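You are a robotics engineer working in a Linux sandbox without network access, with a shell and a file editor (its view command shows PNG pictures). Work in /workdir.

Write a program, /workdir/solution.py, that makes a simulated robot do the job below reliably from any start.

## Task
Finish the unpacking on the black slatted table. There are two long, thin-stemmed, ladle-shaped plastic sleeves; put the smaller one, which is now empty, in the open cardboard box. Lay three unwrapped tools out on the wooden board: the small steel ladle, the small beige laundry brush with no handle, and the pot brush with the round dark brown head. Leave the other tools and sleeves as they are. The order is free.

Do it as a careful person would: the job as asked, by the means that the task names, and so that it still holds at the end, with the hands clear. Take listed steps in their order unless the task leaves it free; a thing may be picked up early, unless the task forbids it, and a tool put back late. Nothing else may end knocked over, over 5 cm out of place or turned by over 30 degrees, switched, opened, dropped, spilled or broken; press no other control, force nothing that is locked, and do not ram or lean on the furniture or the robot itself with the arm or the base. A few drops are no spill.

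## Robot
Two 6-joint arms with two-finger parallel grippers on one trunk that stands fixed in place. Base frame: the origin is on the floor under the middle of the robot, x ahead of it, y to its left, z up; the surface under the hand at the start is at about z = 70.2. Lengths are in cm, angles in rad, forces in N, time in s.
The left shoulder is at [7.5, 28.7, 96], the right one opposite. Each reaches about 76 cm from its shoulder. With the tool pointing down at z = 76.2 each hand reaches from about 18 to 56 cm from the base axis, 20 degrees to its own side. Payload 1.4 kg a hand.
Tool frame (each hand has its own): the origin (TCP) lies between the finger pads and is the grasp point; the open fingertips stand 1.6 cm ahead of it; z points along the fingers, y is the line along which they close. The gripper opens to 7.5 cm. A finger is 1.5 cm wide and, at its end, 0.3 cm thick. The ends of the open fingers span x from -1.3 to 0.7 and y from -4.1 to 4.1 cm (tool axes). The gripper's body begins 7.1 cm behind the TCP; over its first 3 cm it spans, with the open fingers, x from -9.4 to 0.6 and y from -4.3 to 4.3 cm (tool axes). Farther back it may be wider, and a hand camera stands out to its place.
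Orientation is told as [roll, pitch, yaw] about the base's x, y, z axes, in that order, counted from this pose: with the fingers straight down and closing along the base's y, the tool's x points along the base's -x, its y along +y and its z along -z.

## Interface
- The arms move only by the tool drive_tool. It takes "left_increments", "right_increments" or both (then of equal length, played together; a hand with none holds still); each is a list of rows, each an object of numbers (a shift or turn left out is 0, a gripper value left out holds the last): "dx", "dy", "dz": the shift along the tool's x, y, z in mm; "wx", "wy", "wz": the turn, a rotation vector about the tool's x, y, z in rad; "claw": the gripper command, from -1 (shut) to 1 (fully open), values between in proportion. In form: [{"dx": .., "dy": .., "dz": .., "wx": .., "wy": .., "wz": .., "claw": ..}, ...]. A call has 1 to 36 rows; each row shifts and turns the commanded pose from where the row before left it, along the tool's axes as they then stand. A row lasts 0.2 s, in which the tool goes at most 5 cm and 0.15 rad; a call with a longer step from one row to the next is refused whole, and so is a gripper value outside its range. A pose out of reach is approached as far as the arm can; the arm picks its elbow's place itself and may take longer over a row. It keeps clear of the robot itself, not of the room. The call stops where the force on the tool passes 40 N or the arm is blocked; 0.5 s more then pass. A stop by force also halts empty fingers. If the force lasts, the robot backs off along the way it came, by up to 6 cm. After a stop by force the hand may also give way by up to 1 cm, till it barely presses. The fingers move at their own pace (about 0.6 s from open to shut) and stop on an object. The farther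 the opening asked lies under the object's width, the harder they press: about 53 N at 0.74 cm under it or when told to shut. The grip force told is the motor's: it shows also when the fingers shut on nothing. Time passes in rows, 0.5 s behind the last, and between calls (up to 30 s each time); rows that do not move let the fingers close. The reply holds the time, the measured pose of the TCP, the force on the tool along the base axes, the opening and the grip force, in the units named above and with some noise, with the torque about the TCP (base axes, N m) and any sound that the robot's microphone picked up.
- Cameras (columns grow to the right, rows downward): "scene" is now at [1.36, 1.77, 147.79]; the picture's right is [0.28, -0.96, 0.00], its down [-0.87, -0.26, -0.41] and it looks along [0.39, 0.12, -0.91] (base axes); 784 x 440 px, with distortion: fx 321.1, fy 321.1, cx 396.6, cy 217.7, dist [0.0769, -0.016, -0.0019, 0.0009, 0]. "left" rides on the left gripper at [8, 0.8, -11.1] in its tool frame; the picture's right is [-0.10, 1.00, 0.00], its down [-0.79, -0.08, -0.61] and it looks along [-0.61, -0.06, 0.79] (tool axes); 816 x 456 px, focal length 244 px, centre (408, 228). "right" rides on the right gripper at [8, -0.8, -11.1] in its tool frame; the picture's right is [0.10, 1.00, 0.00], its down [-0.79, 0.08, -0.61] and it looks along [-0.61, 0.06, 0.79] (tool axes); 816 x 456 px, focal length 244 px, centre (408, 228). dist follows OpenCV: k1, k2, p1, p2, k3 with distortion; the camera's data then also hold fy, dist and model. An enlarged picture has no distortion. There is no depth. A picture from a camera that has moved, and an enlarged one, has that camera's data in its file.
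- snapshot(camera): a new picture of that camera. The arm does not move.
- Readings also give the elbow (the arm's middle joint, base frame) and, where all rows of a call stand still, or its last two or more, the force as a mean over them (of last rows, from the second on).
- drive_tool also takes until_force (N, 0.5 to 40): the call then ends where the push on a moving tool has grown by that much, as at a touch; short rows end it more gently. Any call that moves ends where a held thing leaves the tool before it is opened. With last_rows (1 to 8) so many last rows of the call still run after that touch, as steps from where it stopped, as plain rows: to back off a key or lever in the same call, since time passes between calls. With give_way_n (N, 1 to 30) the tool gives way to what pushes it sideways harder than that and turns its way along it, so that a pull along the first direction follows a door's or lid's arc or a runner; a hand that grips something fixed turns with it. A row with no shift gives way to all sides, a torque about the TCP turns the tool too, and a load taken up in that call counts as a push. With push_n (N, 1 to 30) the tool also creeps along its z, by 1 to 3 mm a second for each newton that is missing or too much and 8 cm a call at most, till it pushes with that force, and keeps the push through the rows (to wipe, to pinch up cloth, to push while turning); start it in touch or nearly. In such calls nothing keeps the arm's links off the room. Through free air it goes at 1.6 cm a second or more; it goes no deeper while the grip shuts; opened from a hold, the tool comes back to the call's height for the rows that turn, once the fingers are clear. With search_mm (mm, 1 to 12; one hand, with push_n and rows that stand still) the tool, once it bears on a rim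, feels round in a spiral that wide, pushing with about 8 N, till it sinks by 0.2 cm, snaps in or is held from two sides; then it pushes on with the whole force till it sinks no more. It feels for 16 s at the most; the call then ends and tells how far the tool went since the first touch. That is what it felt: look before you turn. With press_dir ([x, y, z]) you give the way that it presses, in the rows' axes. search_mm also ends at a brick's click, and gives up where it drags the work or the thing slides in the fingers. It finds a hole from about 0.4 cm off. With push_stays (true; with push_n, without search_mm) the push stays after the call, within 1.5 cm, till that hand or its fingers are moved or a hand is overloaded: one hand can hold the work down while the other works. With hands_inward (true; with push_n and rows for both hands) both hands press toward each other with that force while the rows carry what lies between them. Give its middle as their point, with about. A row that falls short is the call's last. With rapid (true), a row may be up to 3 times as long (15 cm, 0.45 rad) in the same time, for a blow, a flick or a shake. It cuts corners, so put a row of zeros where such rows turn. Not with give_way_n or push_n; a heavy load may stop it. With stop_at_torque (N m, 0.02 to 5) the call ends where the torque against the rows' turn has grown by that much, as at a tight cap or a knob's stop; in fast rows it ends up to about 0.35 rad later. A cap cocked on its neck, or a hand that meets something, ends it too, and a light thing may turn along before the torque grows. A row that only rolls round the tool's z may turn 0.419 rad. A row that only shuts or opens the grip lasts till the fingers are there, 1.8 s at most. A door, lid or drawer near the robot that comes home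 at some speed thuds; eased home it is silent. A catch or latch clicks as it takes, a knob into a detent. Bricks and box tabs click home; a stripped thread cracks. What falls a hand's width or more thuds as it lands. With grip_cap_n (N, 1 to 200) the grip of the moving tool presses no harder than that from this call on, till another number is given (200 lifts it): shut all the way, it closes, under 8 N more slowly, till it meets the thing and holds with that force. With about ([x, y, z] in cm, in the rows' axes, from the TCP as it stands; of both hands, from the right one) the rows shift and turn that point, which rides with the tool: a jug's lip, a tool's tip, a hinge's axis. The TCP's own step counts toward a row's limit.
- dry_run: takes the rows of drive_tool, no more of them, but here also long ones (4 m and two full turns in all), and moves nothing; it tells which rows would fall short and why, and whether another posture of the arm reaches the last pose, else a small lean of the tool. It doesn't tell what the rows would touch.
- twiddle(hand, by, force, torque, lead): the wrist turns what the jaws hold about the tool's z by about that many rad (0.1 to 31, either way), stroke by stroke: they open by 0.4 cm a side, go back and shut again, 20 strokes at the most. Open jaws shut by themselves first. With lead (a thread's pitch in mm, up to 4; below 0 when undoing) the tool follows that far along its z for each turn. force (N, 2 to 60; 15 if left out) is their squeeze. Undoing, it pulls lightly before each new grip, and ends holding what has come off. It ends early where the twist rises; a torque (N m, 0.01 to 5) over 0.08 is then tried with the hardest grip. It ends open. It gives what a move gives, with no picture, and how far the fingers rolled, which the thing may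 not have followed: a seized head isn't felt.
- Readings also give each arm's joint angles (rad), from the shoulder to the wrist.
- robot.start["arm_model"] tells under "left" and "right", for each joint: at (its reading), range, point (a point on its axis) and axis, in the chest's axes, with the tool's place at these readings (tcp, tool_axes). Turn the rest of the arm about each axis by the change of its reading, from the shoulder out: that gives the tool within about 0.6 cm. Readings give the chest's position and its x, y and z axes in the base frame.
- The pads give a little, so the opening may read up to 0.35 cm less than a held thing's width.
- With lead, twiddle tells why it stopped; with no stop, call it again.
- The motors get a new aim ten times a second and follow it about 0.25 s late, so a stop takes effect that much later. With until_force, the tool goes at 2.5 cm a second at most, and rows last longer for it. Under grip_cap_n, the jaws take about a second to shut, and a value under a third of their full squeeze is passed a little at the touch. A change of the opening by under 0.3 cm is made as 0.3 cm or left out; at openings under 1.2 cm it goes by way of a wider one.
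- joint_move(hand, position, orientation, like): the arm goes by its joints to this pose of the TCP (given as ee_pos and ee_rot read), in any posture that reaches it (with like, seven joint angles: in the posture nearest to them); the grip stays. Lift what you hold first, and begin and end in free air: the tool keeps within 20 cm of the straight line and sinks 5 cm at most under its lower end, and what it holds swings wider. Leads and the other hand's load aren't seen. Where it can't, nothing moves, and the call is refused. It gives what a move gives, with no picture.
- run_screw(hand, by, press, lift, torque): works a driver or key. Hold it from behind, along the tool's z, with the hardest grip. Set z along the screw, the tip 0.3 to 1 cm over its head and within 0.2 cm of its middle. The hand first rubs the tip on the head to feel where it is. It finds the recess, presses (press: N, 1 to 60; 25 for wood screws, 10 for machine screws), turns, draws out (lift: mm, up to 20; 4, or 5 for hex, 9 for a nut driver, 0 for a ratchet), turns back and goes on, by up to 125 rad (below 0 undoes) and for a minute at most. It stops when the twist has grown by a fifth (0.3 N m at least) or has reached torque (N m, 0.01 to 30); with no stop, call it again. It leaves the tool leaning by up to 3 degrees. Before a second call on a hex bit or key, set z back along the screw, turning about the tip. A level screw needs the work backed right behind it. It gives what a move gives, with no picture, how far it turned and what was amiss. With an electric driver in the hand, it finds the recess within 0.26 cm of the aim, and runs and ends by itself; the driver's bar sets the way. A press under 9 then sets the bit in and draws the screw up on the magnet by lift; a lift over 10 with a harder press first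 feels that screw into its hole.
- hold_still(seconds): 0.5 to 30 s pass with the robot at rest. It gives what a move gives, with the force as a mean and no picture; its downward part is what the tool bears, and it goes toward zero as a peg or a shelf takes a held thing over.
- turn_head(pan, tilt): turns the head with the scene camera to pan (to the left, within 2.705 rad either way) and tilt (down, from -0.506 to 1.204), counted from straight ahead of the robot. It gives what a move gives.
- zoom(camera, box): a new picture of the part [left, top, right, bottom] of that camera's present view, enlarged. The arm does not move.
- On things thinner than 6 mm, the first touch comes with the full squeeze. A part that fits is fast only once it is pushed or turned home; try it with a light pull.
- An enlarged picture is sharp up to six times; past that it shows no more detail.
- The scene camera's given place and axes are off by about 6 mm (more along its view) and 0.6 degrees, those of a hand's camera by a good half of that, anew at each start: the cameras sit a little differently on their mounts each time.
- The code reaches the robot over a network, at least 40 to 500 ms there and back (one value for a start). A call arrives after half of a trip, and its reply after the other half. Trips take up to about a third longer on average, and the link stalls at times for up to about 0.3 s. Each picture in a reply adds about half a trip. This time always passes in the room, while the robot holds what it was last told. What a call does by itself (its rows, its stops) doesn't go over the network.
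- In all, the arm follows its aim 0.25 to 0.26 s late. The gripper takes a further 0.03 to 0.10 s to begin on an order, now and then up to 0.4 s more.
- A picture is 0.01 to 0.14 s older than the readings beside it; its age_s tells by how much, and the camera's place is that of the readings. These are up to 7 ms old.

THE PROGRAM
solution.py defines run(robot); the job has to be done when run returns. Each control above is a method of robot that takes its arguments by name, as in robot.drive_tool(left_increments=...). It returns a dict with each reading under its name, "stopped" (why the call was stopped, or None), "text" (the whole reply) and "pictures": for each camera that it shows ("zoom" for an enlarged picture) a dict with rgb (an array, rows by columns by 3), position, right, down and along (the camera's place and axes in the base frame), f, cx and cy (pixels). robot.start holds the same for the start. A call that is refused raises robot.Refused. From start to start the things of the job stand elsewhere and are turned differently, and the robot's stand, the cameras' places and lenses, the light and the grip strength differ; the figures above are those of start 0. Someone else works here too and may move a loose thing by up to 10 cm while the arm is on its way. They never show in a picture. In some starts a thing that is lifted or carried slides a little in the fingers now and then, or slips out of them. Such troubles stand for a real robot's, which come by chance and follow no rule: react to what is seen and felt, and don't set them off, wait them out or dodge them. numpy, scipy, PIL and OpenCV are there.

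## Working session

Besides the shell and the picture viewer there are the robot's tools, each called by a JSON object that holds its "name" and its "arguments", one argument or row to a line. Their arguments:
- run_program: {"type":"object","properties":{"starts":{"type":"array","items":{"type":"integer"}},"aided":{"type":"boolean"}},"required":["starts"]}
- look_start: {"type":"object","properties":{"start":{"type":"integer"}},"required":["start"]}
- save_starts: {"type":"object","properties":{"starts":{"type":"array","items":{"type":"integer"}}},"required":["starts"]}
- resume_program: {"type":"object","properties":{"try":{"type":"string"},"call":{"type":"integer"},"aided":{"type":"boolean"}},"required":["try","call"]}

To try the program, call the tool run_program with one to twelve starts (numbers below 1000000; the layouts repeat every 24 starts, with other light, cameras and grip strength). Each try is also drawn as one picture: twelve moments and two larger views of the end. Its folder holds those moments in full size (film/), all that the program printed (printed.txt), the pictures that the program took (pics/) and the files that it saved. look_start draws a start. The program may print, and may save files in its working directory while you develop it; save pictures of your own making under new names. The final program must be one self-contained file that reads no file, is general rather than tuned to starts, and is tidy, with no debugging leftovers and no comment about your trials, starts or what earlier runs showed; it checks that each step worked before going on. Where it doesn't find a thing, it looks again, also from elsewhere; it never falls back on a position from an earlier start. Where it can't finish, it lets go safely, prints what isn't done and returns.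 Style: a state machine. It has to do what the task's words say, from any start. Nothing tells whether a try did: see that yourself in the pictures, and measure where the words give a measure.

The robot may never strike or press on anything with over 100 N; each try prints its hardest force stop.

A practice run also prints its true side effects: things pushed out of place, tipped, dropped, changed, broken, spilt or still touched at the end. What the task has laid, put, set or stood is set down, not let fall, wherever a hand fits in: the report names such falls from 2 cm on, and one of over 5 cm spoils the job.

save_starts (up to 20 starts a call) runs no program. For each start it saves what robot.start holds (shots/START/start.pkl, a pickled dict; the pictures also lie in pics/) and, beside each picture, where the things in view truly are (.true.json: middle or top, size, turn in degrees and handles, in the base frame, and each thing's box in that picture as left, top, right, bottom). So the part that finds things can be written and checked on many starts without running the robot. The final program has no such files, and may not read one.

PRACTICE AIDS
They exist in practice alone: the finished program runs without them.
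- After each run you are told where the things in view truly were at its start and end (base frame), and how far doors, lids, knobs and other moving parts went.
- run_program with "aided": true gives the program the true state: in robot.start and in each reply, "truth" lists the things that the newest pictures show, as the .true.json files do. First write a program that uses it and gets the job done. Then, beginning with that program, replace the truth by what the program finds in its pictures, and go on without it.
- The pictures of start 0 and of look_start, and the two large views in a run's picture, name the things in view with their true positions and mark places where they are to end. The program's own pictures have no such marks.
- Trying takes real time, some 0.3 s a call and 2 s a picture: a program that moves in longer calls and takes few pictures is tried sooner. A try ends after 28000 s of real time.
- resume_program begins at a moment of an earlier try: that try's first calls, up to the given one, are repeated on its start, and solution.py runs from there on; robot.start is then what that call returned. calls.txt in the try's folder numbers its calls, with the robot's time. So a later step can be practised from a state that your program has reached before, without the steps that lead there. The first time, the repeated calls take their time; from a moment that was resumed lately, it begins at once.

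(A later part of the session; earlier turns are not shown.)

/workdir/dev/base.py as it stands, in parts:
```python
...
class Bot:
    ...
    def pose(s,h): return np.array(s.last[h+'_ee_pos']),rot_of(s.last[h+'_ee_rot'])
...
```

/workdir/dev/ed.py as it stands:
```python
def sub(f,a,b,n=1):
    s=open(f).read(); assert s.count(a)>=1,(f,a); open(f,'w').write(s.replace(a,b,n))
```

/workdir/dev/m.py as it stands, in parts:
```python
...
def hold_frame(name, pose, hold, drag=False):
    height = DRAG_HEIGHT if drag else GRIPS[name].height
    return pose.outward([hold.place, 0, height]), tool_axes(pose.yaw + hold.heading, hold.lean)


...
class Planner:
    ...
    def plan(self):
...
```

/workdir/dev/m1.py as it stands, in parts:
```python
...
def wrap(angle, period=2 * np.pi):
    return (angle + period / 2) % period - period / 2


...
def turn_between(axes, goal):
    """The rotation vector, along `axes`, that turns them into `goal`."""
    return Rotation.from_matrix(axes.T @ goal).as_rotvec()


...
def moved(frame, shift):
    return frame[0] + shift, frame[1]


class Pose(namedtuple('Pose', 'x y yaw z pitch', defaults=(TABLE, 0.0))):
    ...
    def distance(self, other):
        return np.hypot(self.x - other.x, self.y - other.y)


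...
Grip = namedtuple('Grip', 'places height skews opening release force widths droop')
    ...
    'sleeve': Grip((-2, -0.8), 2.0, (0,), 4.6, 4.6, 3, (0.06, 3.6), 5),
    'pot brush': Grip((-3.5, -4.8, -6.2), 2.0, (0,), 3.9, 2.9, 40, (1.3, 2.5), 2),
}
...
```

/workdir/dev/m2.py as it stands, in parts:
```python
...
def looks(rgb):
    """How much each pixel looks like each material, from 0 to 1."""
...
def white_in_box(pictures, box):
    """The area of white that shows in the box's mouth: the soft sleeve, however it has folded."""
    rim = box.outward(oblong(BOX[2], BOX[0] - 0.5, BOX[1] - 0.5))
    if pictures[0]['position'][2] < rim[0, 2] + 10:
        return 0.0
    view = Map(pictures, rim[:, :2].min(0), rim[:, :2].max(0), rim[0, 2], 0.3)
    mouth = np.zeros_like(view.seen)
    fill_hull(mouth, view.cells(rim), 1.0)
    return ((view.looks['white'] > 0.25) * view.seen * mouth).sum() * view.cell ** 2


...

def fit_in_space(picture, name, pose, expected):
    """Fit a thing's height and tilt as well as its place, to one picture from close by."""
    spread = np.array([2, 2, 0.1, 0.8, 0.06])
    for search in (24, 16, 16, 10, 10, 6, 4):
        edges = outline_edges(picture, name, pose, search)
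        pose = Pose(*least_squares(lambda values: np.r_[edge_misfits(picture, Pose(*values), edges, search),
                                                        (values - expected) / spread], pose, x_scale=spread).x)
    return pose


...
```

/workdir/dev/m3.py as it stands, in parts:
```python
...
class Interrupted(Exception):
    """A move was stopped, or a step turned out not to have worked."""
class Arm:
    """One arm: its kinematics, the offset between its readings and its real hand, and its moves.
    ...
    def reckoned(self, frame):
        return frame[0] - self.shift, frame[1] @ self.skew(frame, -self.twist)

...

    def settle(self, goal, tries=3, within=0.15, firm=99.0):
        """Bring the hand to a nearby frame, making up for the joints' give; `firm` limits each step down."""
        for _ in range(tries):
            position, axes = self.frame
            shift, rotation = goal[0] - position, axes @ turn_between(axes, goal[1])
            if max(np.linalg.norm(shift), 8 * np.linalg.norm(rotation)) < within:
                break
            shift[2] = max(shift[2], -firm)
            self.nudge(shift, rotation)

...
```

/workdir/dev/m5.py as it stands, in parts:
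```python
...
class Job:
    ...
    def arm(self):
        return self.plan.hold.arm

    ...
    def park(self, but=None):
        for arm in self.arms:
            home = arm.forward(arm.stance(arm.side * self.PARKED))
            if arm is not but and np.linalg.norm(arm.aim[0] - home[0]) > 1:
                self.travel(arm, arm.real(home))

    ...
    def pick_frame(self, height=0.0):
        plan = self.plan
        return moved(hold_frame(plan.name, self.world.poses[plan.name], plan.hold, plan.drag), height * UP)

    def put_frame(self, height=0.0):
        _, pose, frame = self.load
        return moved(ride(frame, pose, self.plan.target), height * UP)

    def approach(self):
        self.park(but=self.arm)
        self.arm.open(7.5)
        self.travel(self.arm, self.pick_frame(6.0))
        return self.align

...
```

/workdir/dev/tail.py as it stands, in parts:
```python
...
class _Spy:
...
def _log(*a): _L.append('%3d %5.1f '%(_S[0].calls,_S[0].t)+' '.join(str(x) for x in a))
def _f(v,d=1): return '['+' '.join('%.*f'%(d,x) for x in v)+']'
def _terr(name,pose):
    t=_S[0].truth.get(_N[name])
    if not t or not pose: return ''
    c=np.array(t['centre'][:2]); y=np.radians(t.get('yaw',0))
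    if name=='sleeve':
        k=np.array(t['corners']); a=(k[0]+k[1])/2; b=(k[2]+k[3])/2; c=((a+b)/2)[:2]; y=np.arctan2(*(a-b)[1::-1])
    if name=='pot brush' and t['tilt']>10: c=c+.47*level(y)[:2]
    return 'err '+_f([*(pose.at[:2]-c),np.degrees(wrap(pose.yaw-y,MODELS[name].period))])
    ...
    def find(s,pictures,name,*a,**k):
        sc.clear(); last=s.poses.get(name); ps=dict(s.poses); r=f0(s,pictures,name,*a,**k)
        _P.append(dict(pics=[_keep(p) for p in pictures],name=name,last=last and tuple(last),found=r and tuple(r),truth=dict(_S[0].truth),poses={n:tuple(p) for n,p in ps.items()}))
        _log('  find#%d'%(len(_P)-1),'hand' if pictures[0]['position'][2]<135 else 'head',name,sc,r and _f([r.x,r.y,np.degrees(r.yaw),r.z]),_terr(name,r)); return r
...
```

```bash
cd /workdir/dev && cat m5.py tail.py
```

```text
# ------------------------------------------------------------------ the state machine

class Job:
    """Each state is a method that does one step, checks it and returns the next state."""

    ORDER = ('laundry brush', 'ladle', 'sleeve', 'pot brush')
    TRIES = 8          # moves begun for any one thing
    TROUBLES = 25      # interruptions in all
    PARKED = 1.2       # the swing at which an arm is out of the way and out of sight

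    def __init__(self, robot):
        self.robot = robot
        self.arms = [Arm(robot, 'left'), Arm(robot, 'right')]
        self.head = Head(robot)
        self.world = World()
        self.tries, self.scouted = Counter(), Counter()
        self.troubles = 0
        self.plan = None
        self.load = None    # while a thing is held: (name, its pose as taken, the hand's frame then)
        self.middle = None

    def run(self):
        state = self.begin
        while state:
            try:
                state = state()
            except (Interrupted, self.robot.Refused) as trouble:
                print('Interrupted in %s: %s' % (state.__name__, trouble))
                self.troubles += 1
                if self.troubles > self.TROUBLES + 3:
                    state = self.report
                else:
                    state = self.recover if self.troubles < self.TROUBLES else self.finish

    @property
    def arm(self):
        return self.plan.hold.arm

    def travel(self, arm, frame):
        arm.follow(route(self.world, arm, frame, self.load))

    def park(self, but=None):
        for arm in self.arms:
            home = arm.forward(arm.stance(arm.side * self.PARKED))
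            if arm is not but and np.linalg.norm(arm.aim[0] - home[0]) > 1:
                self.travel(arm, arm.real(home))

    # -- getting to know the place

    def begin(self):
        for arm in self.arms:
            if arm.read[0][2] < 96:
                arm.unfold()
        self.park()
        return self.orient

    def orient(self):
        """Turn the head until the board and the box are found, then face the work."""
        poses = self.world.poses
        for pan in (0.0, -0.7, 0.7, -1.4, 1.4):
            self.head.face(pan)
            view = [self.head.corrected(self.head.raw_overview())]
            for name in ('board', 'box'):
                if name not in poses:
                    self.world.find(view, name, Pose(*55 * level(pan)[:2], 0), 55)
            if 'board' in poses and 'box' in poses:
                self.head.face(np.arctan2(*(poses['board'].at + poses['box'].at)[1::-1]))
                self.middle = Pose(*52 * level(self.head.pan)[:2], 0)
                return self.calibrate
        return self.finish

    def calibrate(self):
        """Show the board or the box to each hand and both to the head, and bring the views to agree."""
        poses, shots = self.world.poses, []
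        for arm in self.arms:
            name = min(('board', 'box'), key=lambda n: np.linalg.norm(poses[n].at - arm.shoulder))
            pose, size = poses[name], BOARD if name == 'board' else BOX
            offset = (pose.at - arm.shoulder)[:2]
            heading, distance = np.arctan2(*offset[::-1]), np.linalg.norm(offset)
            if distance > 75:
                continue
            depth = abs(level(heading - pose.yaw)[:2]) @ size[:2]
            lean = 0.7 * ramp(distance, 45, 70)
            above = pose.at + (size[2] + 12) * UP - (depth - 7) * level(heading)
            arm.open(5.0)
            self.travel(arm, (above, tool_axes(heading, lean)))
            picture = arm.raw_picture()
            arm.mount = -midway_of_fingers(picture, arm.read, arm.opening)
            shots.append((arm, name, picture, arm.read, refine([picture], name, refine([picture], name, pose)[1])[1]))
            self.park()
        before = dict(poses)
        self.head.raw_overview()
        for name in ('board', 'box'):
            picture = self.head.raw_close_up(poses[name].at + 4 * UP)
            seen = self.world.find([self.head.corrected(p) for p in (self.head.wide, picture)], name)
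            if not seen or seen.distance(before[name]) > 2:
                raise Interrupted('the %s has moved' % name)
            shots.append((self.head, name, picture, None, seen))
        poses.update(calibrate(self.head, self.arms, {name: poses[name] for name in ('board', 'box')}, shots))
        return self.survey

    def survey(self):
        """With the arms out of the way, find everything anew."""
        self.park()
        pictures = self.head.pictures()
        for name in MODELS:
            if not self.world.find(pictures, name, self.middle, 55) and name in GRIPS:
                self.world.poses.pop(name, None)
        self.world.map_table(pictures, self.middle)
        return self.choose

    def scout(self):
        """Look for what the head can't see with the hand cameras, from all round."""
        missing = [name for name in self.ORDER if name not in self.world.poses]
        self.scouted.update(missing)
        for arm in self.arms:
            arm.open(7.5)
            for swing in (1.2, 0.4, -0.3, -0.9):
                self.travel(arm, arm.forward(arm.stance(arm.side * swing)))
                picture = arm.picture()
                below = Pose(*arm.frame[0][:2], 0)
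                missing = [name for name in missing if not self.world.find([picture], name, below, 30)]
                if not missing:
                    break
            self.park()
            if not missing:
                break
        return self.choose

    # -- deciding

    def choose(self):
        todo = [name for name in self.ORDER if not self.world.in_place(name) and self.tries[name] < self.TRIES]
        if any(name not in self.world.poses and self.scouted[name] < 3 for name in todo):
            return self.scout
        for name in todo:
            self.plan = name in self.world.poses and Planner(self.world, self.arms, name).plan()
            if self.plan:
                self.tries[name] += 1
                return self.approach
        return self.finish

    def replan(self):
        """Find a place for what the hand holds: its goal if that can be reached, else bare table."""
        name, pose, _ = self.load
        planner = Planner(self.world, self.arms, name)
        holds = [(1, 0, self.plan.hold)]
        plan = planner.pair_up(pose, holds, planner.targets) or planner.relay(pose, holds)
        self.plan = plan or self.plan._replace(target=pose)
        return self.carry

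    # -- moving one thing

    def pick_frame(self, height=0.0):
        plan = self.plan
        return moved(hold_frame(plan.name, self.world.poses[plan.name], plan.hold, plan.drag), height * UP)

    def put_frame(self, height=0.0):
        _, pose, frame = self.load
        return moved(ride(frame, pose, self.plan.target), height * UP)

    def approach(self):
        self.park(but=self.arm)
        self.arm.open(7.5)
        self.travel(self.arm, self.pick_frame(6.0))
        return self.align

    def align(self):
        """Come down over the thing in steps, looking at it from the hand each time."""
        name, arm = self.plan.name, self.arm
        planned = self.world.poses[name]
        for step, height in enumerate((6.0, 3.4, 3.4, 3.4)):
            expected = self.world.poses[name]
            arm.settle(self.pick_frame(height), tries=3 if step else 1)
            seen = self.world.find([arm.picture()], name, lenience=0.1)
            if not seen:
                raise Interrupted('the hand does not see the %s' % name)
            if seen.distance(planned) > 3 or abs(wrap(seen.yaw - planned.yaw)) > 0.35 or seen.z != planned.z:
                return self.choose
            if step and seen.distance(expected) < 0.6:
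                break
        arm.settle(self.pick_frame(3.4))
        return self.drag if self.plan.drag else self.grasp

    def grasp(self):
        name, arm, grip = self.plan.name, self.arm, GRIPS[self.plan.name]
        goal = self.pick_frame()
        arm.open(grip.opening)
        arm.settle(goal, tries=1)
        arm.settle(goal, tries=2, within=0.25, firm=0.7)
        off = arm.frame[0] - goal[0]
        if off[2] > 1.1:
            raise Interrupted('the fingers did not get down round the %s' % name)
        arm.shut(grip.force)
        if not grip.widths[0] < arm.opening < grip.widths[1]:
            raise Interrupted('the fingers closed to %.1f cm on the %s' % (arm.opening, name))
        sideways = goal[1][:, 1]
        self.load = name, self.world.poses[name], moved(goal, off - (off @ sideways) * sideways)
        arm.top_pace = LADEN_PACE
        return self.carry

    def drag(self):
        """Press lightly on the brush and draw it over the table."""
        name, arm, target = self.plan.name, self.arm, self.plan.target
        pose, start = self.world.poses[name], self.pick_frame()
        arm.open(DRAG_OPENING)
        arm.settle(moved(start, 1.2 * UP))
        height = arm.frame[0][2]
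        for pressed in np.arange(1, 8) * 0.6:
            arm.nudge(-0.6 * UP)
            if pressed - (height - arm.frame[0][2]) > 1.2 and arm.frame[0][2] < start[0][2] + 0.7:
                break
        shift = target.at - pose.at
        arm.nudge(shift * (1 + 1.5 / np.linalg.norm(shift)), wrap(target.yaw - pose.yaw) * UP)
        arm.nudge(5 * UP - 0.7 * shift / np.linalg.norm(shift))
        self.world.poses[name] = target
        return self.survey

    def holding(self):
        low, high = GRIPS[self.load[0]].widths
        return low < self.arm.opening < high + 0.5

    def carry(self):
        self.travel(self.arm, self.put_frame(self.hover()))
        if not self.holding():
            raise Interrupted('the %s is no longer in the hand' % self.plan.name)
        return self.set_down

    def hover(self):
        return 17.0 if self.plan.target.z == BOX_FLOOR else 5.0

    def destination_moved(self):
        """Look whether the board or box under the target is still where it was."""
        if self.plan.target.z not in (BOX_FLOOR, BOARD_TOP):
            return False
        name = 'box' if self.plan.name == 'sleeve' else 'board'
        old = self.world.poses[name]
        riders = [n for n in GRIPS if n != self.plan.name and n in self.world.poses
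                  and self.world.poses[n].z == self.plan.target.z]
        new = self.world.find([self.head.corrected(self.head.raw_overview())], name, lenience=0.2)
        if not new or new.distance(old) < 1.5 and abs(wrap(new.yaw - old.yaw, np.pi)) < 0.1:
            self.world.poses[name] = old
            return False
        new = new._replace(yaw=old.yaw + wrap(new.yaw - old.yaw, np.pi))
        for rider in riders:
            pose = self.world.poses[rider]
            x, y, _ = new.outward(old.inward(pose.at))
            self.world.poses[rider] = pose._replace(x=x, y=y, yaw=pose.yaw + new.yaw - old.yaw)
        return True

    def set_down(self):
        name, arm = self.plan.name, self.arm
        arm.settle(self.put_frame(self.hover()), tries=2, within=0.3)
        if self.destination_moved():
            return self.replan
        arm.settle(self.put_frame(2.0), tries=2, within=0.3)
        arm.settle(self.put_frame(-0.1), tries=1)
        arm.settle(self.put_frame(-0.1), tries=2, within=0.3, firm=0.7)
        if self.destination_moved():
            return self.replan
        if arm.frame[0][2] > self.put_frame()[0][2] + 1.7:
            raise Interrupted('the %s does not come down to its place' % name)
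        self.let_go()
        self.world.poses[name] = self.plan.target
        return self.survey

    def let_go(self):
        self.load, self.arm.top_pace = None, FREE_PACE
        self.arm.open(GRIPS[self.plan.name].release)
        self.arm.nudge(4 * UP)

    # -- trouble and the end

    def recover(self):
        if self.middle is None:
            return self.begin
        if self.world.table is None:
            self.park()
            return self.calibrate
        if self.load:
            self.arm.shut(GRIPS[self.plan.name].force)
            if self.holding():
                self.arm.top_pace = max(CREEP_PACE, self.arm.top_pace / 4)
                self.arm.nudge(2 * UP)
                return self.replan
        if self.plan:
            self.let_go()
        return self.survey

    def finish(self):
        """Put back what is still held and take the hands away."""
        if self.load:
            self.plan = self.plan._replace(target=self.load[1])
            self.travel(self.arm, self.put_frame(0.3))
            self.let_go()
        self.park()
        return self.report

    def report(self):
        ready = 'board' in self.world.poses and 'box' in self.world.poses
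        left = [name for name in self.ORDER if not (ready and self.world.in_place(name))]
        print('Not done: %s.' % ', '.join(left) if left else 'Done: the sleeve is in the box, the tools on the board.')


def run(robot):
    Job(robot).run()


# ---- dev logging
import pickle as _pk, time as _tm
_N={'board':'wooden board','box':'dispatch carton','sleeve':'sauce ladle sleeve','ladle':'sauce ladle','laundry brush':'laundry brush','pot brush':'coir pot brush','cup':'paper cup'}
class _Spy:
    def __init__(s,r): s._r=r; s.start=r.start; s.Refused=r.Refused; s.truth={}; s.t=0; s.calls=0; s.see(r.start)
    def see(s,r):
        s.t=r.get('time',s.t)
        for t in r.get('truth') or []:
            if t['name']=='laundry brush' and any(u['name']=='laundry brush sleeve' and np.hypot(*np.subtract(u['centre'],t['centre'])[:2])<2.5 for u in r['truth']): continue
            s.truth[t['name']]=t
        return r
    def __getattr__(s,k):
        def f(**kw):
            s.calls+=1; r=s.see(getattr(s._r,k)(**kw))
            if 'out of reach' in r.get('text',''): _log('TEXT',[l for l in r['text'].split('\n') if 'out of reach' in l][0][:200])
            return r
        return f
_L=[];_P=[];_S=[None];_pics={}
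def _log(*a): _L.append('%3d %5.1f '%(_S[0].calls,_S[0].t)+' '.join(str(x) for x in a))
def _f(v,d=1): return '['+' '.join('%.*f'%(d,x) for x in v)+']'
def _terr(name,pose):
    t=_S[0].truth.get(_N[name])
    if not t or not pose: return ''
    c=np.array(t['centre'][:2]); y=np.radians(t.get('yaw',0))
    if name=='sleeve':
        k=np.array(t['corners']); a=(k[0]+k[1])/2; b=(k[2]+k[3])/2; c=((a+b)/2)[:2]; y=np.arctan2(*(a-b)[1::-1])
    if name=='pot brush' and t['tilt']>10: c=c+.47*level(y)[:2]
    return 'err '+_f([*(pose.at[:2]-c),np.degrees(wrap(pose.yaw-y,MODELS[name].period))])
def _keep(p):
    k=id(p['rgb'])
    if k not in _pics: _pics[k]=(p['rgb'],len(_pics),cv2.imencode('.jpg',p['rgb'],[1,95])[1],cv2.imencode('.png',p['clear'])[1])
    return {**{a:b for a,b in p.items() if a not in('rgb','clear')},'id':_pics[k][1]}
def _patch():
    f0=World.find; b0=World.best_of; sc=[]
    def best_of(s,*a): r=b0(s,*a); sc.append(round(r[0],2)); return r
    def find(s,pictures,name,*a,**k):
        sc.clear(); last=s.poses.get(name); ps=dict(s.poses); r=f0(s,pictures,name,*a,**k)
        _P.append(dict(pics=[_keep(p) for p in pictures],name=name,last=last and tuple(last),found=r and tuple(r),truth=dict(_S[0].truth),poses={n:tuple(p) for n,p in ps.items()}))
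        _log('  find#%d'%(len(_P)-1),'hand' if pictures[0]['position'][2]<135 else 'head',name,sc,r and _f([r.x,r.y,np.degrees(r.yaw),r.z]),_terr(name,r)); return r
    World.find=find; World.best_of=best_of
    s0=Arm.settle
    def settle(s,goal,*a,**k):
        s0(s,goal,*a,**k); p,R=s.frame; _log('    settle',_f(goal[0]),'off tool-xy/z',_f([(p-goal[0])@np.cross(goal[1][:,1],UP),(p-goal[0])@goal[1][:,1],(p-goal[0])[2]],2),'rot',_f(np.degrees(turn_between(goal[1],R))))
    Arm.settle=settle
    h0=Arm.shut
    def shut(s,f): h0(s,f); _log('    shut',s.opening)
    Arm.shut=shut
    for n in 'begin orient calibrate survey scout choose replan approach align grasp drag carry set_down recover finish'.split():
        def mk(n,g):
            def st(s):
                t=_tm.process_time(); _log(n.upper()); r=g(s)
                if n in('choose','replan') and s.plan and r.__name__ in('approach','carry'):
                    p=s.plan; _log('  plan',p.name,'drag' if p.drag else '',p.hold.arm.hand,'merit %.2f place %.1f head %.0f lean %.0f'%(p.merit,p.hold.place,np.degrees(p.hold.heading),np.degrees(p.hold.lean)),'->',_f([p.target.x,p.target.y,np.degrees(wrap(p.target.yaw)),p.target.z]),'cpu %.1f'%(_tm.process_time()-t))
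                if n=='calibrate':
                    _log('  head',_f(s.head.offset[:3]),_f(np.degrees(s.head.offset[3:]),2),*[a.hand+_f(a.shift,2)+_f(np.degrees(a.twist))+'%.2f'%a.mount for a in s.arms],*[k+_terr(k,s.world.poses[k]) for k in('board','box')])
                return r
            st.__name__=n; return st
        setattr(Job,n,mk(n,getattr(Job,n)))
    c0=calibrate
    def cal(head,arms,poses,shots):
        _P.append(dict(name='cal',poses={n:tuple(p) for n,p in poses.items()},truth=dict(_S[0].truth),mounts=[a.mount for a in arms],wide=_keep(head.wide),shots=[('head' if o is head else o.hand,n,_keep(p),r,tuple(f)) for o,n,p,r,f in shots]))
        return c0(head,arms,poses,shots)
    globals()['calibrate']=cal
def run(robot):
    _S[0]=_Spy(robot); _patch(); pr=print
    globals()['print']=lambda *a:(_log('PRINT',*a),pr(*a))
    try: Job(_S[0]).run()
    finally:
        open('log.txt','w').write('\n'.join(_L)+'\n'); _pk.dump((_P,{v[1]:v[2:] for v in _pics.values()}),open('finds.pkl','wb'))
```

```bash
cd /workdir/dev && cat t3.py ed.py fv.py && ls /workdir /workdir/* | head -80
```

```text
from fv import *
import time
np.set_printoptions(precision=2,suppress=True,linewidth=160)
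P,pic=recs(sys.argv[1]); ims=[]
for i,r in enumerate(P):
    if r['name'] in sys.argv[2:] and r['pics'][0]['position'][2]<135 and r['found']:
        p=pic(r['pics'][0]); n=r['name']; t=time.time(); f=Pose(*r['found']); g=fit_in_space(p,n,f,f); T=r['truth'][N[n]]
        print(i,n,np.array(f),np.array(g),'grip',g.outward([GRIPS[n].places[0],0,1.6]),'T',T['centre'],T.get('yaw'),'%.1fs'%(time.time()-t))
        ims.append(draw(p,n,g,draw(p,n,f,col=(255,0,0)))[:300,258:558])
sheet(ims,'a',5)
def sub(f,a,b,n=1):
    s=open(f).read(); assert s.count(a)>=1,(f,a); open(f,'w').write(s.replace(a,b,n))
import sys,pickle,glob,cv2,numpy as np
from util import sheet
from m import *
N={'board':'wooden board','box':'dispatch carton','sleeve':'sauce ladle sleeve','ladle':'sauce ladle','laundry brush':'laundry brush','pot brush':'coir pot brush','cup':'paper cup'}
def recs(run):
    P,I=pickle.load(open(glob.glob('/workdir/runs/%s*/finds.pkl'%run)[0],'rb'))
    def pic(p):
        if 'rgb' not in p: p['rgb']=cv2.imdecode(I[p['id']][0],1); p['clear']=cv2.imdecode(I[p['id']][1],0)
        return p
    return P,pic
def draw(p,name,pose,im=None,col=(0,255,0),s=1):
    im=cv2.resize(p['rgb'],None,fx=s,fy=s,interpolation=cv2.INTER_CUBIC) if im is None else im
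    for _,pts in MODELS[name].parts:
        q=(project(p,Pose(*pose).outward(pts))+.5)*s-.5; q=q[(abs(q)<5000).all(1)]
        if len(q)>2: cv2.polylines(im,[cv2.convexHull(np.round(q).astype(np.int32))],True,col,1)
    return im
if __name__=='__main__':
    ims=[]
    for a in sys.argv[1:]:
        if '_' in a: P,pic=recs(a); continue
        r=P[int(a)]; pose=r['found'] or r['last']; name=r['name']
        if r['pics'][0]['position'][2]<135:
            p=pic(r['pics'][0]); im=np.uint8(255*(p['rgb']/255)**.7)
            if r['last']: draw(p,name,r['last'],im,(255,0,0))
            if r['found']: draw(p,name,r['found'],im)
            cs,_=cv2.findContours(255-p['clear'],0,2); cv2.drawContours(im,cs,-1,(0,200,255),1); im=im[:400,158:658].copy()
        else:
            ps=[pic(p) for p in r['pics']]; c=Pose(*pose); h=20 if name in('box','board') else 15
            v=Map(ps,c.at[:2]-[h*1.25,h],c.at[:2]+[h*1.25,h],c.z+1.5,h/200); im=np.uint8(255*(np.clip(v.rgb,0,255)/255)**.7)
            for ps_,col in((r['last'],(255,0,0)),(r['found'],(0,255,0))):
                if ps_:
                    for _,pts in MODELS[name].parts: cv2.polylines(im,[cv2.convexHull(np.round(v.cells(Pose(*ps_).outward(pts))).astype(np.int32))],True,col,1)
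        cv2.putText(im,a,(2,16),0,.6,(255,255,0)); ims.append(im)
    sheet(ims,'a',min(3,len(ims)))
/workdir/solution.py
/workdir/tab.py

/workdir:
dev
pics
runs
shots
solution.py
start0
tab.py

/workdir/dev:
base.py
ed.py
exp1.py
exp2.py
exp3.py
exp4.py
exp5.py
fitb.py
fv.py
kin.py
m.py
m1.py
m2.py
m3.py
m4.py
m5.py
mk.sh
o1.txt
o2.txt
probe_head.py
t1.py
t2.py
t3.py
tail.py
tp.py
tpall.sh
tv.py
util.py
vision.py

/workdir/pics:
a.png
b.png
sheet0.png
sheet1.png
sheet2.png
sheet3.png

/workdir/runs:
002_start1
004_start0
006_start0
006_start2
006_start3
007_start0
008_start0
009_start0
009_start1
009_start10
009_start11
009_start2
009_start3
009_start4
009_start5
009_start6
009_start7
009_start8
009_start9
010_start0
011_start10
012_start10
013_start1
013_start10
013_start12
014_start0
014_start11
014_start13
```

```bash
cd /workdir/dev && cat > e1.py <<'EOF'
from ed import sub
sub('m2.py',"""    return ((view.looks['white'] > 0.25) * view.seen * mouth).sum() * view.cell ** 2
""","""    colours = view.rgb[view.seen * mouth > 0]
    if not len(colours):
        return 0.0
    (red, _, blue), value = colours.T, colours.mean(1)
    return ((red - blue < 0.08 * (red + blue + 6)) & (value > 1.3 * np.median(value))).sum() * view.cell ** 2
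""")
sub('m2.py','''def fit_in_space(picture, name, pose, expected):
    """Fit a thing's height and tilt as well as its place, to one picture from close by."""
    spread = np.array([2, 2, 0.1, 0.8, 0.06])
''','''def fit_in_space(picture, name, pose):
    """Fit a thing's height and tilt as well as its place, to one picture from close by."""
    expected, spread = np.array(pose), np.array([2, 2, 0.1, 0.8, 0.06])
''')
sub('t3.py','fit_in_space(p,n,f,f)','fit_in_space(p,n,f)')
sub('m1.py',"Grip((-3.5, -4.8, -6.2), 2.0,","Grip((-3.5, -4.8, -6.2), 1.8,")
sub('m3.py','''    def settle(self, goal, tries=3, within=0.15, firm=99.0):
        """Bring the hand to a nearby frame, making up for the joints' give; `firm` limits each step down."""
''','''    def settle(self, goal, tries=3, within=0.15):
        """Bring the hand to a nearby frame, making up for the joints' give but never bearing down hard."""
''')
sub('m3.py','''            shift[2] = max(shift[2], -firm)
''','''            lowest = min(self.reckoned(goal)[0][2] - 0.5, self.read[0][2] - 2.2)
            shift[2] = max(shift[2], lowest - self.aim[0][2])
''')
sub('m5.py','''        arm.settle(goal, tries=1)
        arm.settle(goal, tries=2, within=0.25, firm=0.7)
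''','''        arm.settle(goal, tries=5, within=0.25)
''')
sub('m5.py','''        arm.settle(self.put_frame(-0.1), tries=1)
        arm.settle(self.put_frame(-0.1), tries=2, within=0.3, firm=0.7)
''','''        arm.settle(self.put_frame(-0.1), tries=4, within=0.3)
''')
sub('m5.py',"""        self.load = None    # while a thing is held""","""        self.seen = None    # the pose of the thing that is being taken, as the hand sees it
        self.load = None    # while a thing is held""")
sub('m5.py',"hold_frame(plan.name, self.world.poses[plan.name], plan.hold, plan.drag)","hold_frame(plan.name, self.seen, plan.hold, plan.drag)")
sub('m5.py',"""    def approach(self):
        self.park(but=self.arm)
""","""    def approach(self):
        self.seen = self.world.poses[self.plan.name]
        self.park(but=self.arm)
""")
sub('m5.py',"""        name, arm = self.plan.name, self.arm
        planned = self.world.poses[name]
        for step, height in enumerate((6.0, 3.4, 3.4, 3.4)):
            expected = self.world.poses[name]
            arm.settle(self.pick_frame(height), tries=3 if step else 1)
            seen = self.world.find([arm.picture()], name, lenience=0.1)
            if not seen:
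                raise Interrupted('the hand does not see the %s' % name)
            if seen.distance(planned) > 3 or abs(wrap(seen.yaw - planned.yaw)) > 0.35 or seen.z != planned.z:
                return self.choose
            if step and seen.distance(expected) < 0.6:
                break
""","""        name, arm, planned = self.plan.name, self.arm, self.seen
        for step, height in enumerate((6.0, 3.4, 3.4, 3.4)):
            arm.settle(self.pick_frame(height), tries=3 if step else 1)
            expected, picture = self.seen, arm.picture()
            found = self.world.find([picture], name, lenience=0.1)
            if not found:
                raise Interrupted('the hand does not see the %s' % name)
            self.seen = fit_in_space(picture, name, found) if name.endswith('brush') else found
            if self.seen.distance(planned) > 4 or abs(wrap(found.yaw - planned.yaw)) > 0.35 or found.z != planned.z:
                return self.choose
            if step and self.seen.distance(expected) < 0.6:
                break
""")
sub('m5.py',"self.load = name, self.world.poses[name], moved(goal","self.load = name, self.seen, moved(goal")
sub('m5.py',"pose, start = self.world.poses[name], self.pick_frame()","pose, start = self.seen, self.pick_frame()")
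sub('m5.py',"        shift = target.at - pose.at\n","        shift = (target.at - pose.at) * [1, 1, 0]\n")
sub('tail.py',"'rot',_f(np.degrees(turn_between(goal[1],R))))","'rot',_f(np.degrees(turn_between(goal[1],R))),'lag',_f(s.read[0]-s.aim[0]))")
sub('tail.py',"    h0=Arm.shut\n","""    g0=fit_in_space
    def fis(p,n,f): g=g0(p,n,f); _log('  fit',_f([g.x,g.y,np.degrees(g.yaw),g.z,np.degrees(g.pitch)]),_terr(n,g)); return g
    globals()['fit_in_space']=fis
    h0=Arm.shut
""")
EOF
python3 e1.py && sh mk.sh && python3 -c "import m" && echo ok
```

```text
ok
```

{"name": "run_program", "arguments": {
  "starts": [0],
  "aided": true
}}

```text
start 0: the program ran to its end; ended at 335 s after 175 calls; force stops 0; side effects: none; picture: runs/026_start0/film.png
truly, at the start (base frame, cm): sauce ladle sleeve middle [59.9, -3.5, 70.9]; dispatch carton middle [34.7, 16.8, 76.7], turned -90.0 degrees; sauce ladle middle [28.4, -12.7, 70.6], turned -1.0 degrees; wooden board middle [40.0, -28.0, 71.3], turned 0.0 degrees; laundry brush middle [61.0, -27.5, 71.4], turned -155.0 degrees; coir pot brush middle [77.7, 27.1, 74.6], turned 16.0 degrees; paper cup middle [55.5, -40.0, 75.8], turned -90.0 degrees
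truly, at the end (base frame, cm): sauce ladle sleeve middle [35.3, 17.6, 71.8]; dispatch carton middle [34.7, 16.8, 76.7], turned -90.0 degrees; sauce ladle middle [41.4, -23.1, 73.0], turned -6.0 degrees; wooden board middle [40.0, -28.0, 71.3], turned 0.0 degrees; laundry brush middle [33.6, -28.5, 73.6], turned 159.0 degrees; coir pot brush middle [44.3, -29.2, 74.0], turned -33.0 degrees
Done: the sleeve is in the box, the tools on the board.
```

View /workdir/runs/026_start0/film.png

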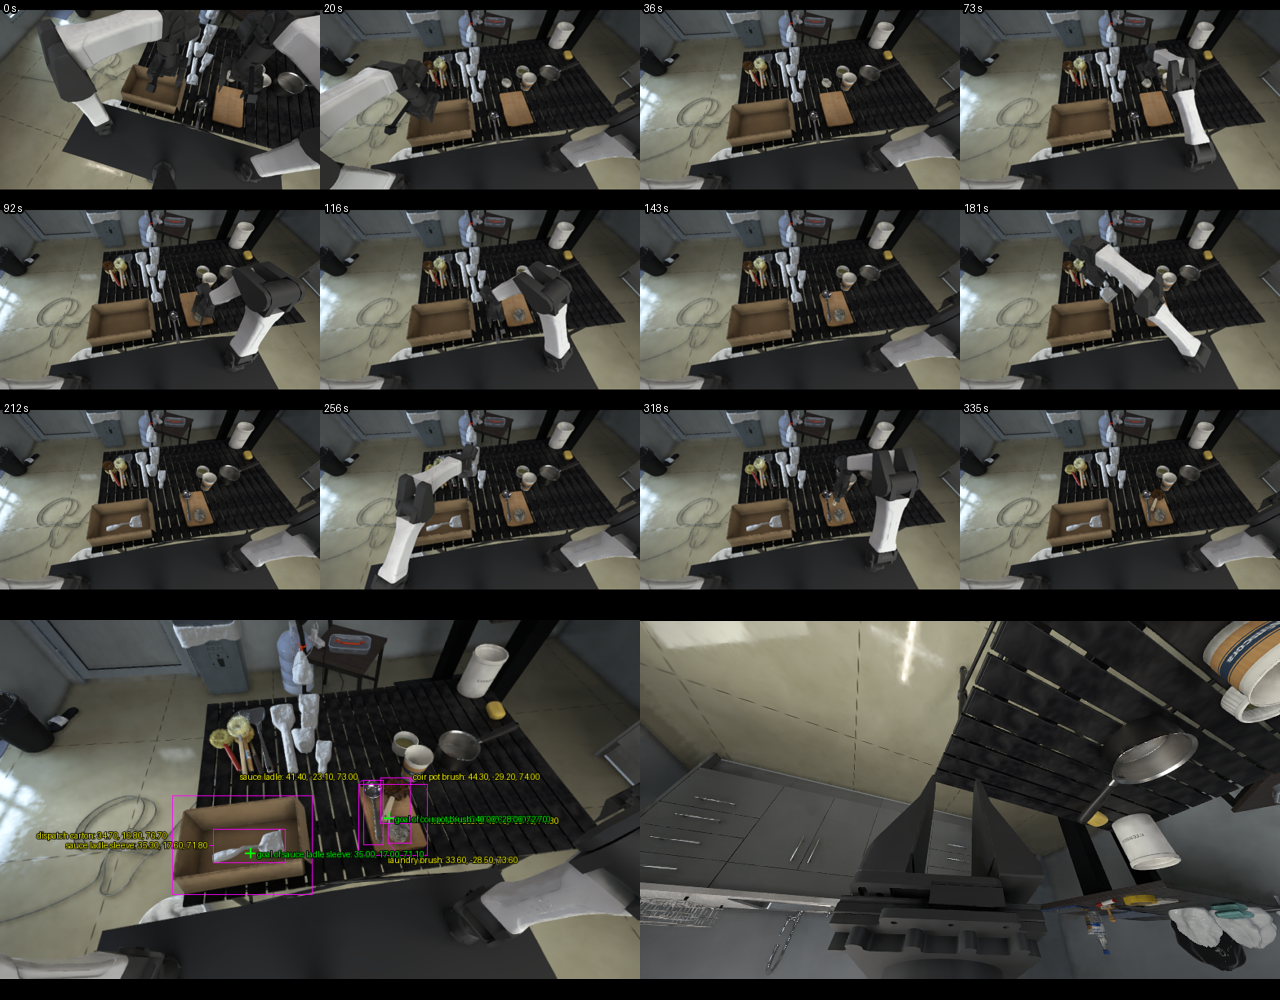

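```bash
cd /workdir/runs/026_start0 && grep -v "head \(board\|box\|cup\)" log.txt | cut -c1-170
```

```text
  0   0.0 BEGIN
  2   9.8 ORIENT
  5  14.8 CALIBRATE
 16  34.6   head [-0.1 0.3 0.4] [-0.74 -0.40 0.15] left[0.02 -0.06 -0.31][4.9 -1.4 -0.3]0.22 right[0.10 -0.05 -0.35][1.0 2.6 3.3]0.44 boarderr [0.1 0.2 0.4] boxerr [0.5 0
 16  34.6 SURVEY
 21  34.6   find#8 head sleeve [0.73] [60.2 -3.0 4.0 70.2] err [0.1 0.5 0.5]
 21  34.6   find#9 head ladle [0.65] [27.9 -12.4 -1.0 70.2] err [-0.5 0.3 0.0]
 21  34.6   find#10 head laundry brush [0.9] [61.4 -27.2 29.1 70.2] err [0.4 0.3 4.1]
 21  34.6   find#11 head pot brush [0.69] [78.9 28.1 16.0 73.1] err [0.8 0.9 0.0]
 21  34.6 CHOOSE
 21  34.6   plan laundry brush  right merit 0.65 place 0.0 head -11 lean 20 -> [33.4 -28.1 -17.5 72.4] cpu 0.3
 21  34.6 APPROACH
 23  66.7 ALIGN
 24  68.0     settle [61.4 -27.2 78.4] off tool-xy/z [-0.11 -0.02 -0.32] rot [0.1 0.3 -0.1] lag [0.1 -0.3 0.4]
 25  68.0   find#12 hand laundry brush [0.84] [62.0 -27.0 35.1 70.2] err [1.0 0.5 10.1]
 25  68.0   fit [61.4 -27.3 29.6 70.9 -1.5] err [0.4 0.2 4.6]
 28  71.2     settle [61.5 -27.3 76.5] off tool-xy/z [-0.10 0.08 -0.11] rot [-0.1 0.4 -0.2] lag [-0.0 -0.2 0.3]
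 29  71.2   find#13 hand laundry brush [0.84] [62.0 -27.2 32.1 70.2] err [1.0 0.3 7.1]
 29  71.2   fit [61.4 -27.4 28.4 70.9 -1.8] err [0.4 0.1 3.4]
 32  74.3     settle [61.4 -27.4 76.5] off tool-xy/z [-0.14 0.07 -0.37] rot [0.1 0.3 0.2] lag [-0.1 -0.2 -0.4]
 32  74.3 GRASP
 35  77.8     settle [61.4 -27.4 73.1] off tool-xy/z [0.07 0.09 0.12] rot [0.1 -0.1 0.0] lag [0.3 -0.1 0.7]
 36  79.8     shut 6.25
 36  79.8 CARRY
 38  89.0 SET_DOWN
 38  89.0     settle [33.4 -28.1 79.7] off tool-xy/z [0.06 0.11 0.16] rot [-0.3 0.3 -0.1] lag [0.1 0.1 0.2]
 40  90.9     settle [33.4 -28.1 76.7] off tool-xy/z [-0.02 -0.05 0.00] rot [-0.1 0.1 0.0] lag [0.1 0.0 0.2]
 41  92.3     settle [33.4 -28.1 74.6] off tool-xy/z [0.05 -0.03 0.28] rot [-0.0 -0.1 0.0] lag [0.1 -0.0 0.4]
 44  95.7 SURVEY
 50  99.9   find#19 head sleeve [0.73] [60.3 -3.0 4.0 70.2] err [0.2 0.5 0.5]
 50  99.9   find#20 head ladle [0.65] [27.8 -12.4 -1.0 70.2] err [-0.6 0.3 0.0]
 50  99.9   find#21 head laundry brush [0.89] [33.8 -28.4 -14.5 72.4] err [0.2 0.1 6.5]
 50  99.9   find#22 head pot brush [0.69] [78.9 28.1 16.0 73.1] err [0.8 0.9 0.0]
 50  99.9 CHOOSE
 50  99.9   plan ladle  right merit 0.90 place 2.2 head 0 lean 0 -> [40.5 -22.8 -5.4 72.4] cpu 0.3
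 50  99.9 APPROACH
 52 110.0 ALIGN
 53 110.8     settle [30.0 -12.4 78.3] off tool-xy/z [-0.06 -0.00 0.02] rot [-0.1 -0.0 -0.1] lag [0.1 0.1 0.3]
 54 110.8   find#23 hand ladle [0.59] [27.3 -11.6 0.0 70.2] err [-1.1 1.1 1.0]
 56 113.6     settle [29.5 -11.6 75.7] off tool-xy/z [-0.08 0.03 -0.07] rot [0.0 0.1 -0.1] lag [0.2 -0.0 0.2]
 57 113.6   find#24 hand ladle [0.55] [27.2 -11.6 0.0 70.2] err [-1.2 1.1 1.0]
 57 113.6     settle [29.4 -11.6 75.7] off tool-xy/z [0.07 0.03 -0.07] rot [0.0 0.1 -0.1] lag [0.2 -0.0 0.2]
 57 113.6 GRASP
 59 117.8     settle [29.4 -11.6 72.3] off tool-xy/z [0.12 0.02 0.21] rot [0.1 -0.1 0.0] lag [0.4 0.0 0.3]
 60 120.2     shut 1.57
 60 120.2 CARRY
 62 130.7 SET_DOWN
 63 131.5     settle [42.8 -23.1 79.7] off tool-xy/z [0.01 -0.06 -0.03] rot [0.2 -0.1 -0.0] lag [0.2 -0.1 0.3]
 65 133.4     settle [42.8 -23.1 76.7] off tool-xy/z [-0.04 -0.08 0.07] rot [0.0 -0.1 -0.0] lag [0.1 -0.1 0.3]
 66 134.8     settle [42.8 -23.1 74.6] off tool-xy/z [0.00 0.02 0.02] rot [0.1 0.0 -0.0] lag [0.1 -0.1 0.4]
 69 138.2 SURVEY
 75 143.1   find#30 head sleeve [0.73] [60.2 -3.0 4.0 70.2] err [0.1 0.5 0.5]
 75 143.1   find#31 head ladle [0.56] [41.0 -22.7 -5.4 72.4] err [-0.4 0.4 0.6]
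 75 143.1   find#32 head laundry brush [0.89] [33.8 -28.4 -14.5 72.4] err [0.2 0.1 6.5]
 75 143.1   find#33 head pot brush [0.69] [78.9 28.1 16.0 73.1] err [0.8 0.9 0.0]
 75 143.1 CHOOSE
 75 143.1   plan sleeve  right merit 0.44 place -2.0 head 0 lean 28 -> [35.2 19.0 75.9 70.8] cpu 0.1
 75 143.1 APPROACH
 77 155.3 ALIGN
 78 156.3     settle [58.2 -3.1 78.2] off tool-xy/z [0.00 -0.09 -0.17] rot [-0.1 -0.0 0.1] lag [0.2 -0.1 0.6]
 79 156.3   find#34 hand sleeve [0.73] [60.8 -2.2 3.0 70.2] err [0.7 1.2 -0.5]
 82 159.8     settle [58.8 -2.3 75.6] off tool-xy/z [0.01 -0.02 -0.13] rot [0.2 0.0 0.4] lag [0.1 -0.3 0.3]
 83 159.8   find#35 hand sleeve [0.7] [61.1 -2.1 3.0 70.2] err [1.0 1.3 -0.5]
 86 162.9     settle [59.1 -2.2 75.6] off tool-xy/z [-0.12 -0.01 -0.31] rot [0.3 0.2 0.2] lag [0.2 -0.1 0.4]
 86 162.9 GRASP
 92 169.8     settle [59.1 -2.2 72.2] off tool-xy/z [0.15 0.11 0.24] rot [-0.2 -0.4 0.1] lag [0.8 0.4 1.8]
 93 172.9     shut 1.73
 93 172.9 CARRY
 95 185.9 SET_DOWN
 97 187.5     settle [34.9 17.6 90.4] off tool-xy/z [-1.81 0.71 -1.40] rot [-0.3 0.4 -0.1] lag [0.1 -0.3 -0.7]
100 195.5     settle [34.9 17.6 75.4] off tool-xy/z [0.27 0.05 0.05] rot [-0.0 -0.6 -0.2] lag [-0.2 0.2 0.5]
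101 196.9     settle [34.9 17.6 73.3] off tool-xy/z [0.16 0.02 0.24] rot [0.1 -0.1 -0.1] lag [-0.1 0.3 0.7]
104 201.9 SURVEY
111 211.8   find#41 head sleeve [] [35.2 17.3 90.2 70.8] err [0.1 -0.7 82.1]
111 211.8   find#42 head ladle [0.56] [41.0 -22.7 -5.4 72.4] err [-0.4 0.4 0.6]
111 211.8   find#43 head laundry brush [0.89] [33.8 -28.4 -14.5 72.4] err [0.2 0.1 6.5]
111 211.8   find#44 head pot brush [0.69] [78.9 28.1 16.0 73.1] err [0.8 0.9 0.0]
111 211.8 CHOOSE
111 211.8   plan pot brush  left merit 0.63 place -4.8 head 0 lean 54 -> [40.0 -11.0 0.0 70.2] cpu 2.7
111 211.8 APPROACH
113 225.6 ALIGN
114 226.6     settle [74.0 26.7 79.4] off tool-xy/z [0.08 0.02 0.16] rot [0.3 0.2 -0.2] lag [0.2 0.2 0.8]
115 226.6   find#45 hand pot brush [0.36, 0.65] [77.2 25.7 14.0 73.1] err [-1.0 -1.5 -2.0]
115 226.6   fit [76.9 25.7 15.9 73.2 15.9] err [-1.3 -1.5 -0.1]
118 238.7     settle [71.9 24.3 77.1] off tool-xy/z [0.20 -0.08 0.42] rot [0.0 -0.6 -0.3] lag [-0.1 0.1 -0.9]
119 238.7   find#46 hand pot brush [0.69] [76.8 25.8 15.0 73.1] err [-1.4 -1.4 -1.0]
119 238.7   fit [77.2 25.9 15.9 73.3 14.8] err [-1.0 -1.3 -0.1]
122 243.3     settle [72.3 24.5 77.2] off tool-xy/z [0.09 -0.08 0.64] rot [0.2 -0.5 -0.4] lag [-0.0 -0.2 0.8]
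122 243.3 GRASP
124 246.1     settle [72.3 24.5 73.8] off tool-xy/z [-0.07 0.01 0.12] rot [-0.3 0.4 0.2] lag [-0.1 -0.2 0.6]
125 248.1     shut 1.85
125 248.1 CARRY
127 262.9 SET_DOWN
128 263.7     settle [35.2 -11.0 77.1] off tool-xy/z [-0.08 -0.14 0.02] rot [0.3 0.2 -0.0] lag [-0.3 -0.2 0.4]
129 265.3     settle [35.2 -11.0 74.1] off tool-xy/z [0.10 0.16 -0.01] rot [-0.5 -0.2 0.0] lag [-0.2 -0.1 0.4]
133 269.7     settle [35.2 -11.0 72.0] off tool-xy/z [0.36 -0.44 1.25] rot [0.6 -1.2 -0.5] lag [1.6 -1.7 2.2]
135 272.7 SURVEY
142 282.2   find#50 head sleeve [] [35.2 17.5 90.2 70.8] err [0.1 -0.5 82.1]
142 282.2   find#51 head ladle [0.56] [41.0 -22.7 -5.4 72.4] err [-0.4 0.4 0.6]
142 282.2   find#52 head laundry brush [0.89] [33.8 -28.4 -14.5 72.4] err [0.2 0.1 6.5]
142 282.2   find#53 head pot brush [0.68] [39.2 -9.7 -9.0 73.1] err [-1.6 0.6 2.0]
142 282.2 CHOOSE
142 282.2   plan pot brush  right merit 0.78 place -3.5 head 0 lean 10 -> [44.0 -29.0 -32.6 72.4] cpu 0.7
142 282.2 APPROACH
144 293.0 ALIGN
145 294.0     settle [35.4 -9.1 79.8] off tool-xy/z [-0.21 -0.04 -0.11] rot [0.1 -0.1 -0.4] lag [0.2 0.0 0.4]
146 294.0   find#54 hand pot brush [0.5] [40.1 -9.2 -12.0 70.2] err [-0.7 1.1 -1.0]
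146 294.0   fit [39.8 -9.1 -10.3 71.4 -1.2] err [-1.0 1.2 0.7]
146 294.0 CHOOSE
146 294.0   plan pot brush  right merit 0.75 place -3.5 head 0 lean 0 -> [44.0 -29.0 -32.6 72.4] cpu 0.7
146 294.0 APPROACH
148 298.4 ALIGN
149 299.2     settle [36.7 -8.5 78.0] off tool-xy/z [-0.15 -0.17 -0.10] rot [0.1 0.1 -0.3] lag [0.1 -0.0 0.5]
150 299.2   find#55 hand pot brush [0.55] [40.8 -9.8 -14.0 70.2] err [-0.0 0.5 -3.0]
150 299.2   fit [40.2 -9.4 -10.4 71.2 -0.9] err [-0.6 0.9 0.6]
151 301.4     settle [36.8 -8.8 76.4] off tool-xy/z [-0.06 0.06 0.04] rot [0.1 0.0 0.9] lag [0.1 0.0 0.5]
152 301.4   find#56 hand pot brush [0.52] [40.3 -9.5 -11.0 70.2] err [-0.5 0.8 0.0]
152 301.4   fit [40.2 -9.4 -10.1 71.1 -1.3] err [-0.6 0.9 0.9]
153 303.2     settle [36.8 -8.8 76.4] off tool-xy/z [-0.09 -0.04 -0.07] rot [0.1 0.2 -0.1] lag [-0.0 0.0 0.4]
153 303.2 GRASP
156 308.4     settle [36.8 -8.8 73.0] off tool-xy/z [-0.11 -0.06 -0.11] rot [0.2 0.2 -0.1] lag [0.1 0.1 0.4]
157 310.2     shut 1.85
157 310.2 CARRY
159 319.1 SET_DOWN
160 319.9     settle [40.9 -27.1 79.1] off tool-xy/z [-0.12 -0.07 -0.08] rot [-0.0 0.2 -0.1] lag [0.1 0.1 0.4]
162 321.8     settle [40.9 -27.1 76.1] off tool-xy/z [-0.04 -0.07 -0.01] rot [-0.1 -0.2 -0.1] lag [0.1 0.1 0.4]
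166 325.9     settle [40.9 -27.1 74.0] off tool-xy/z [-0.00 0.08 0.40] rot [0.1 0.2 -0.2] lag [0.2 0.2 2.2]
169 329.2 SURVEY
175 333.8   find#62 head sleeve [] [35.2 17.3 90.2 70.8] err [0.1 -0.7 82.1]
175 333.8   find#63 head ladle [0.55] [41.0 -22.7 -5.4 72.4] err [-0.4 0.4 0.6]
175 333.8   find#64 head laundry brush [0.89] [33.8 -28.4 -17.5 72.4] err [0.2 0.1 3.5]
175 333.8   find#65 head pot brush [0.64] [43.8 -28.6 -32.6 73.1] err [-0.5 0.6 0.4]
175 333.8 CHOOSE
175 333.8 FINISH
175 333.8 PRINT Done: the sleeve is in the box, the tools on the board.
```

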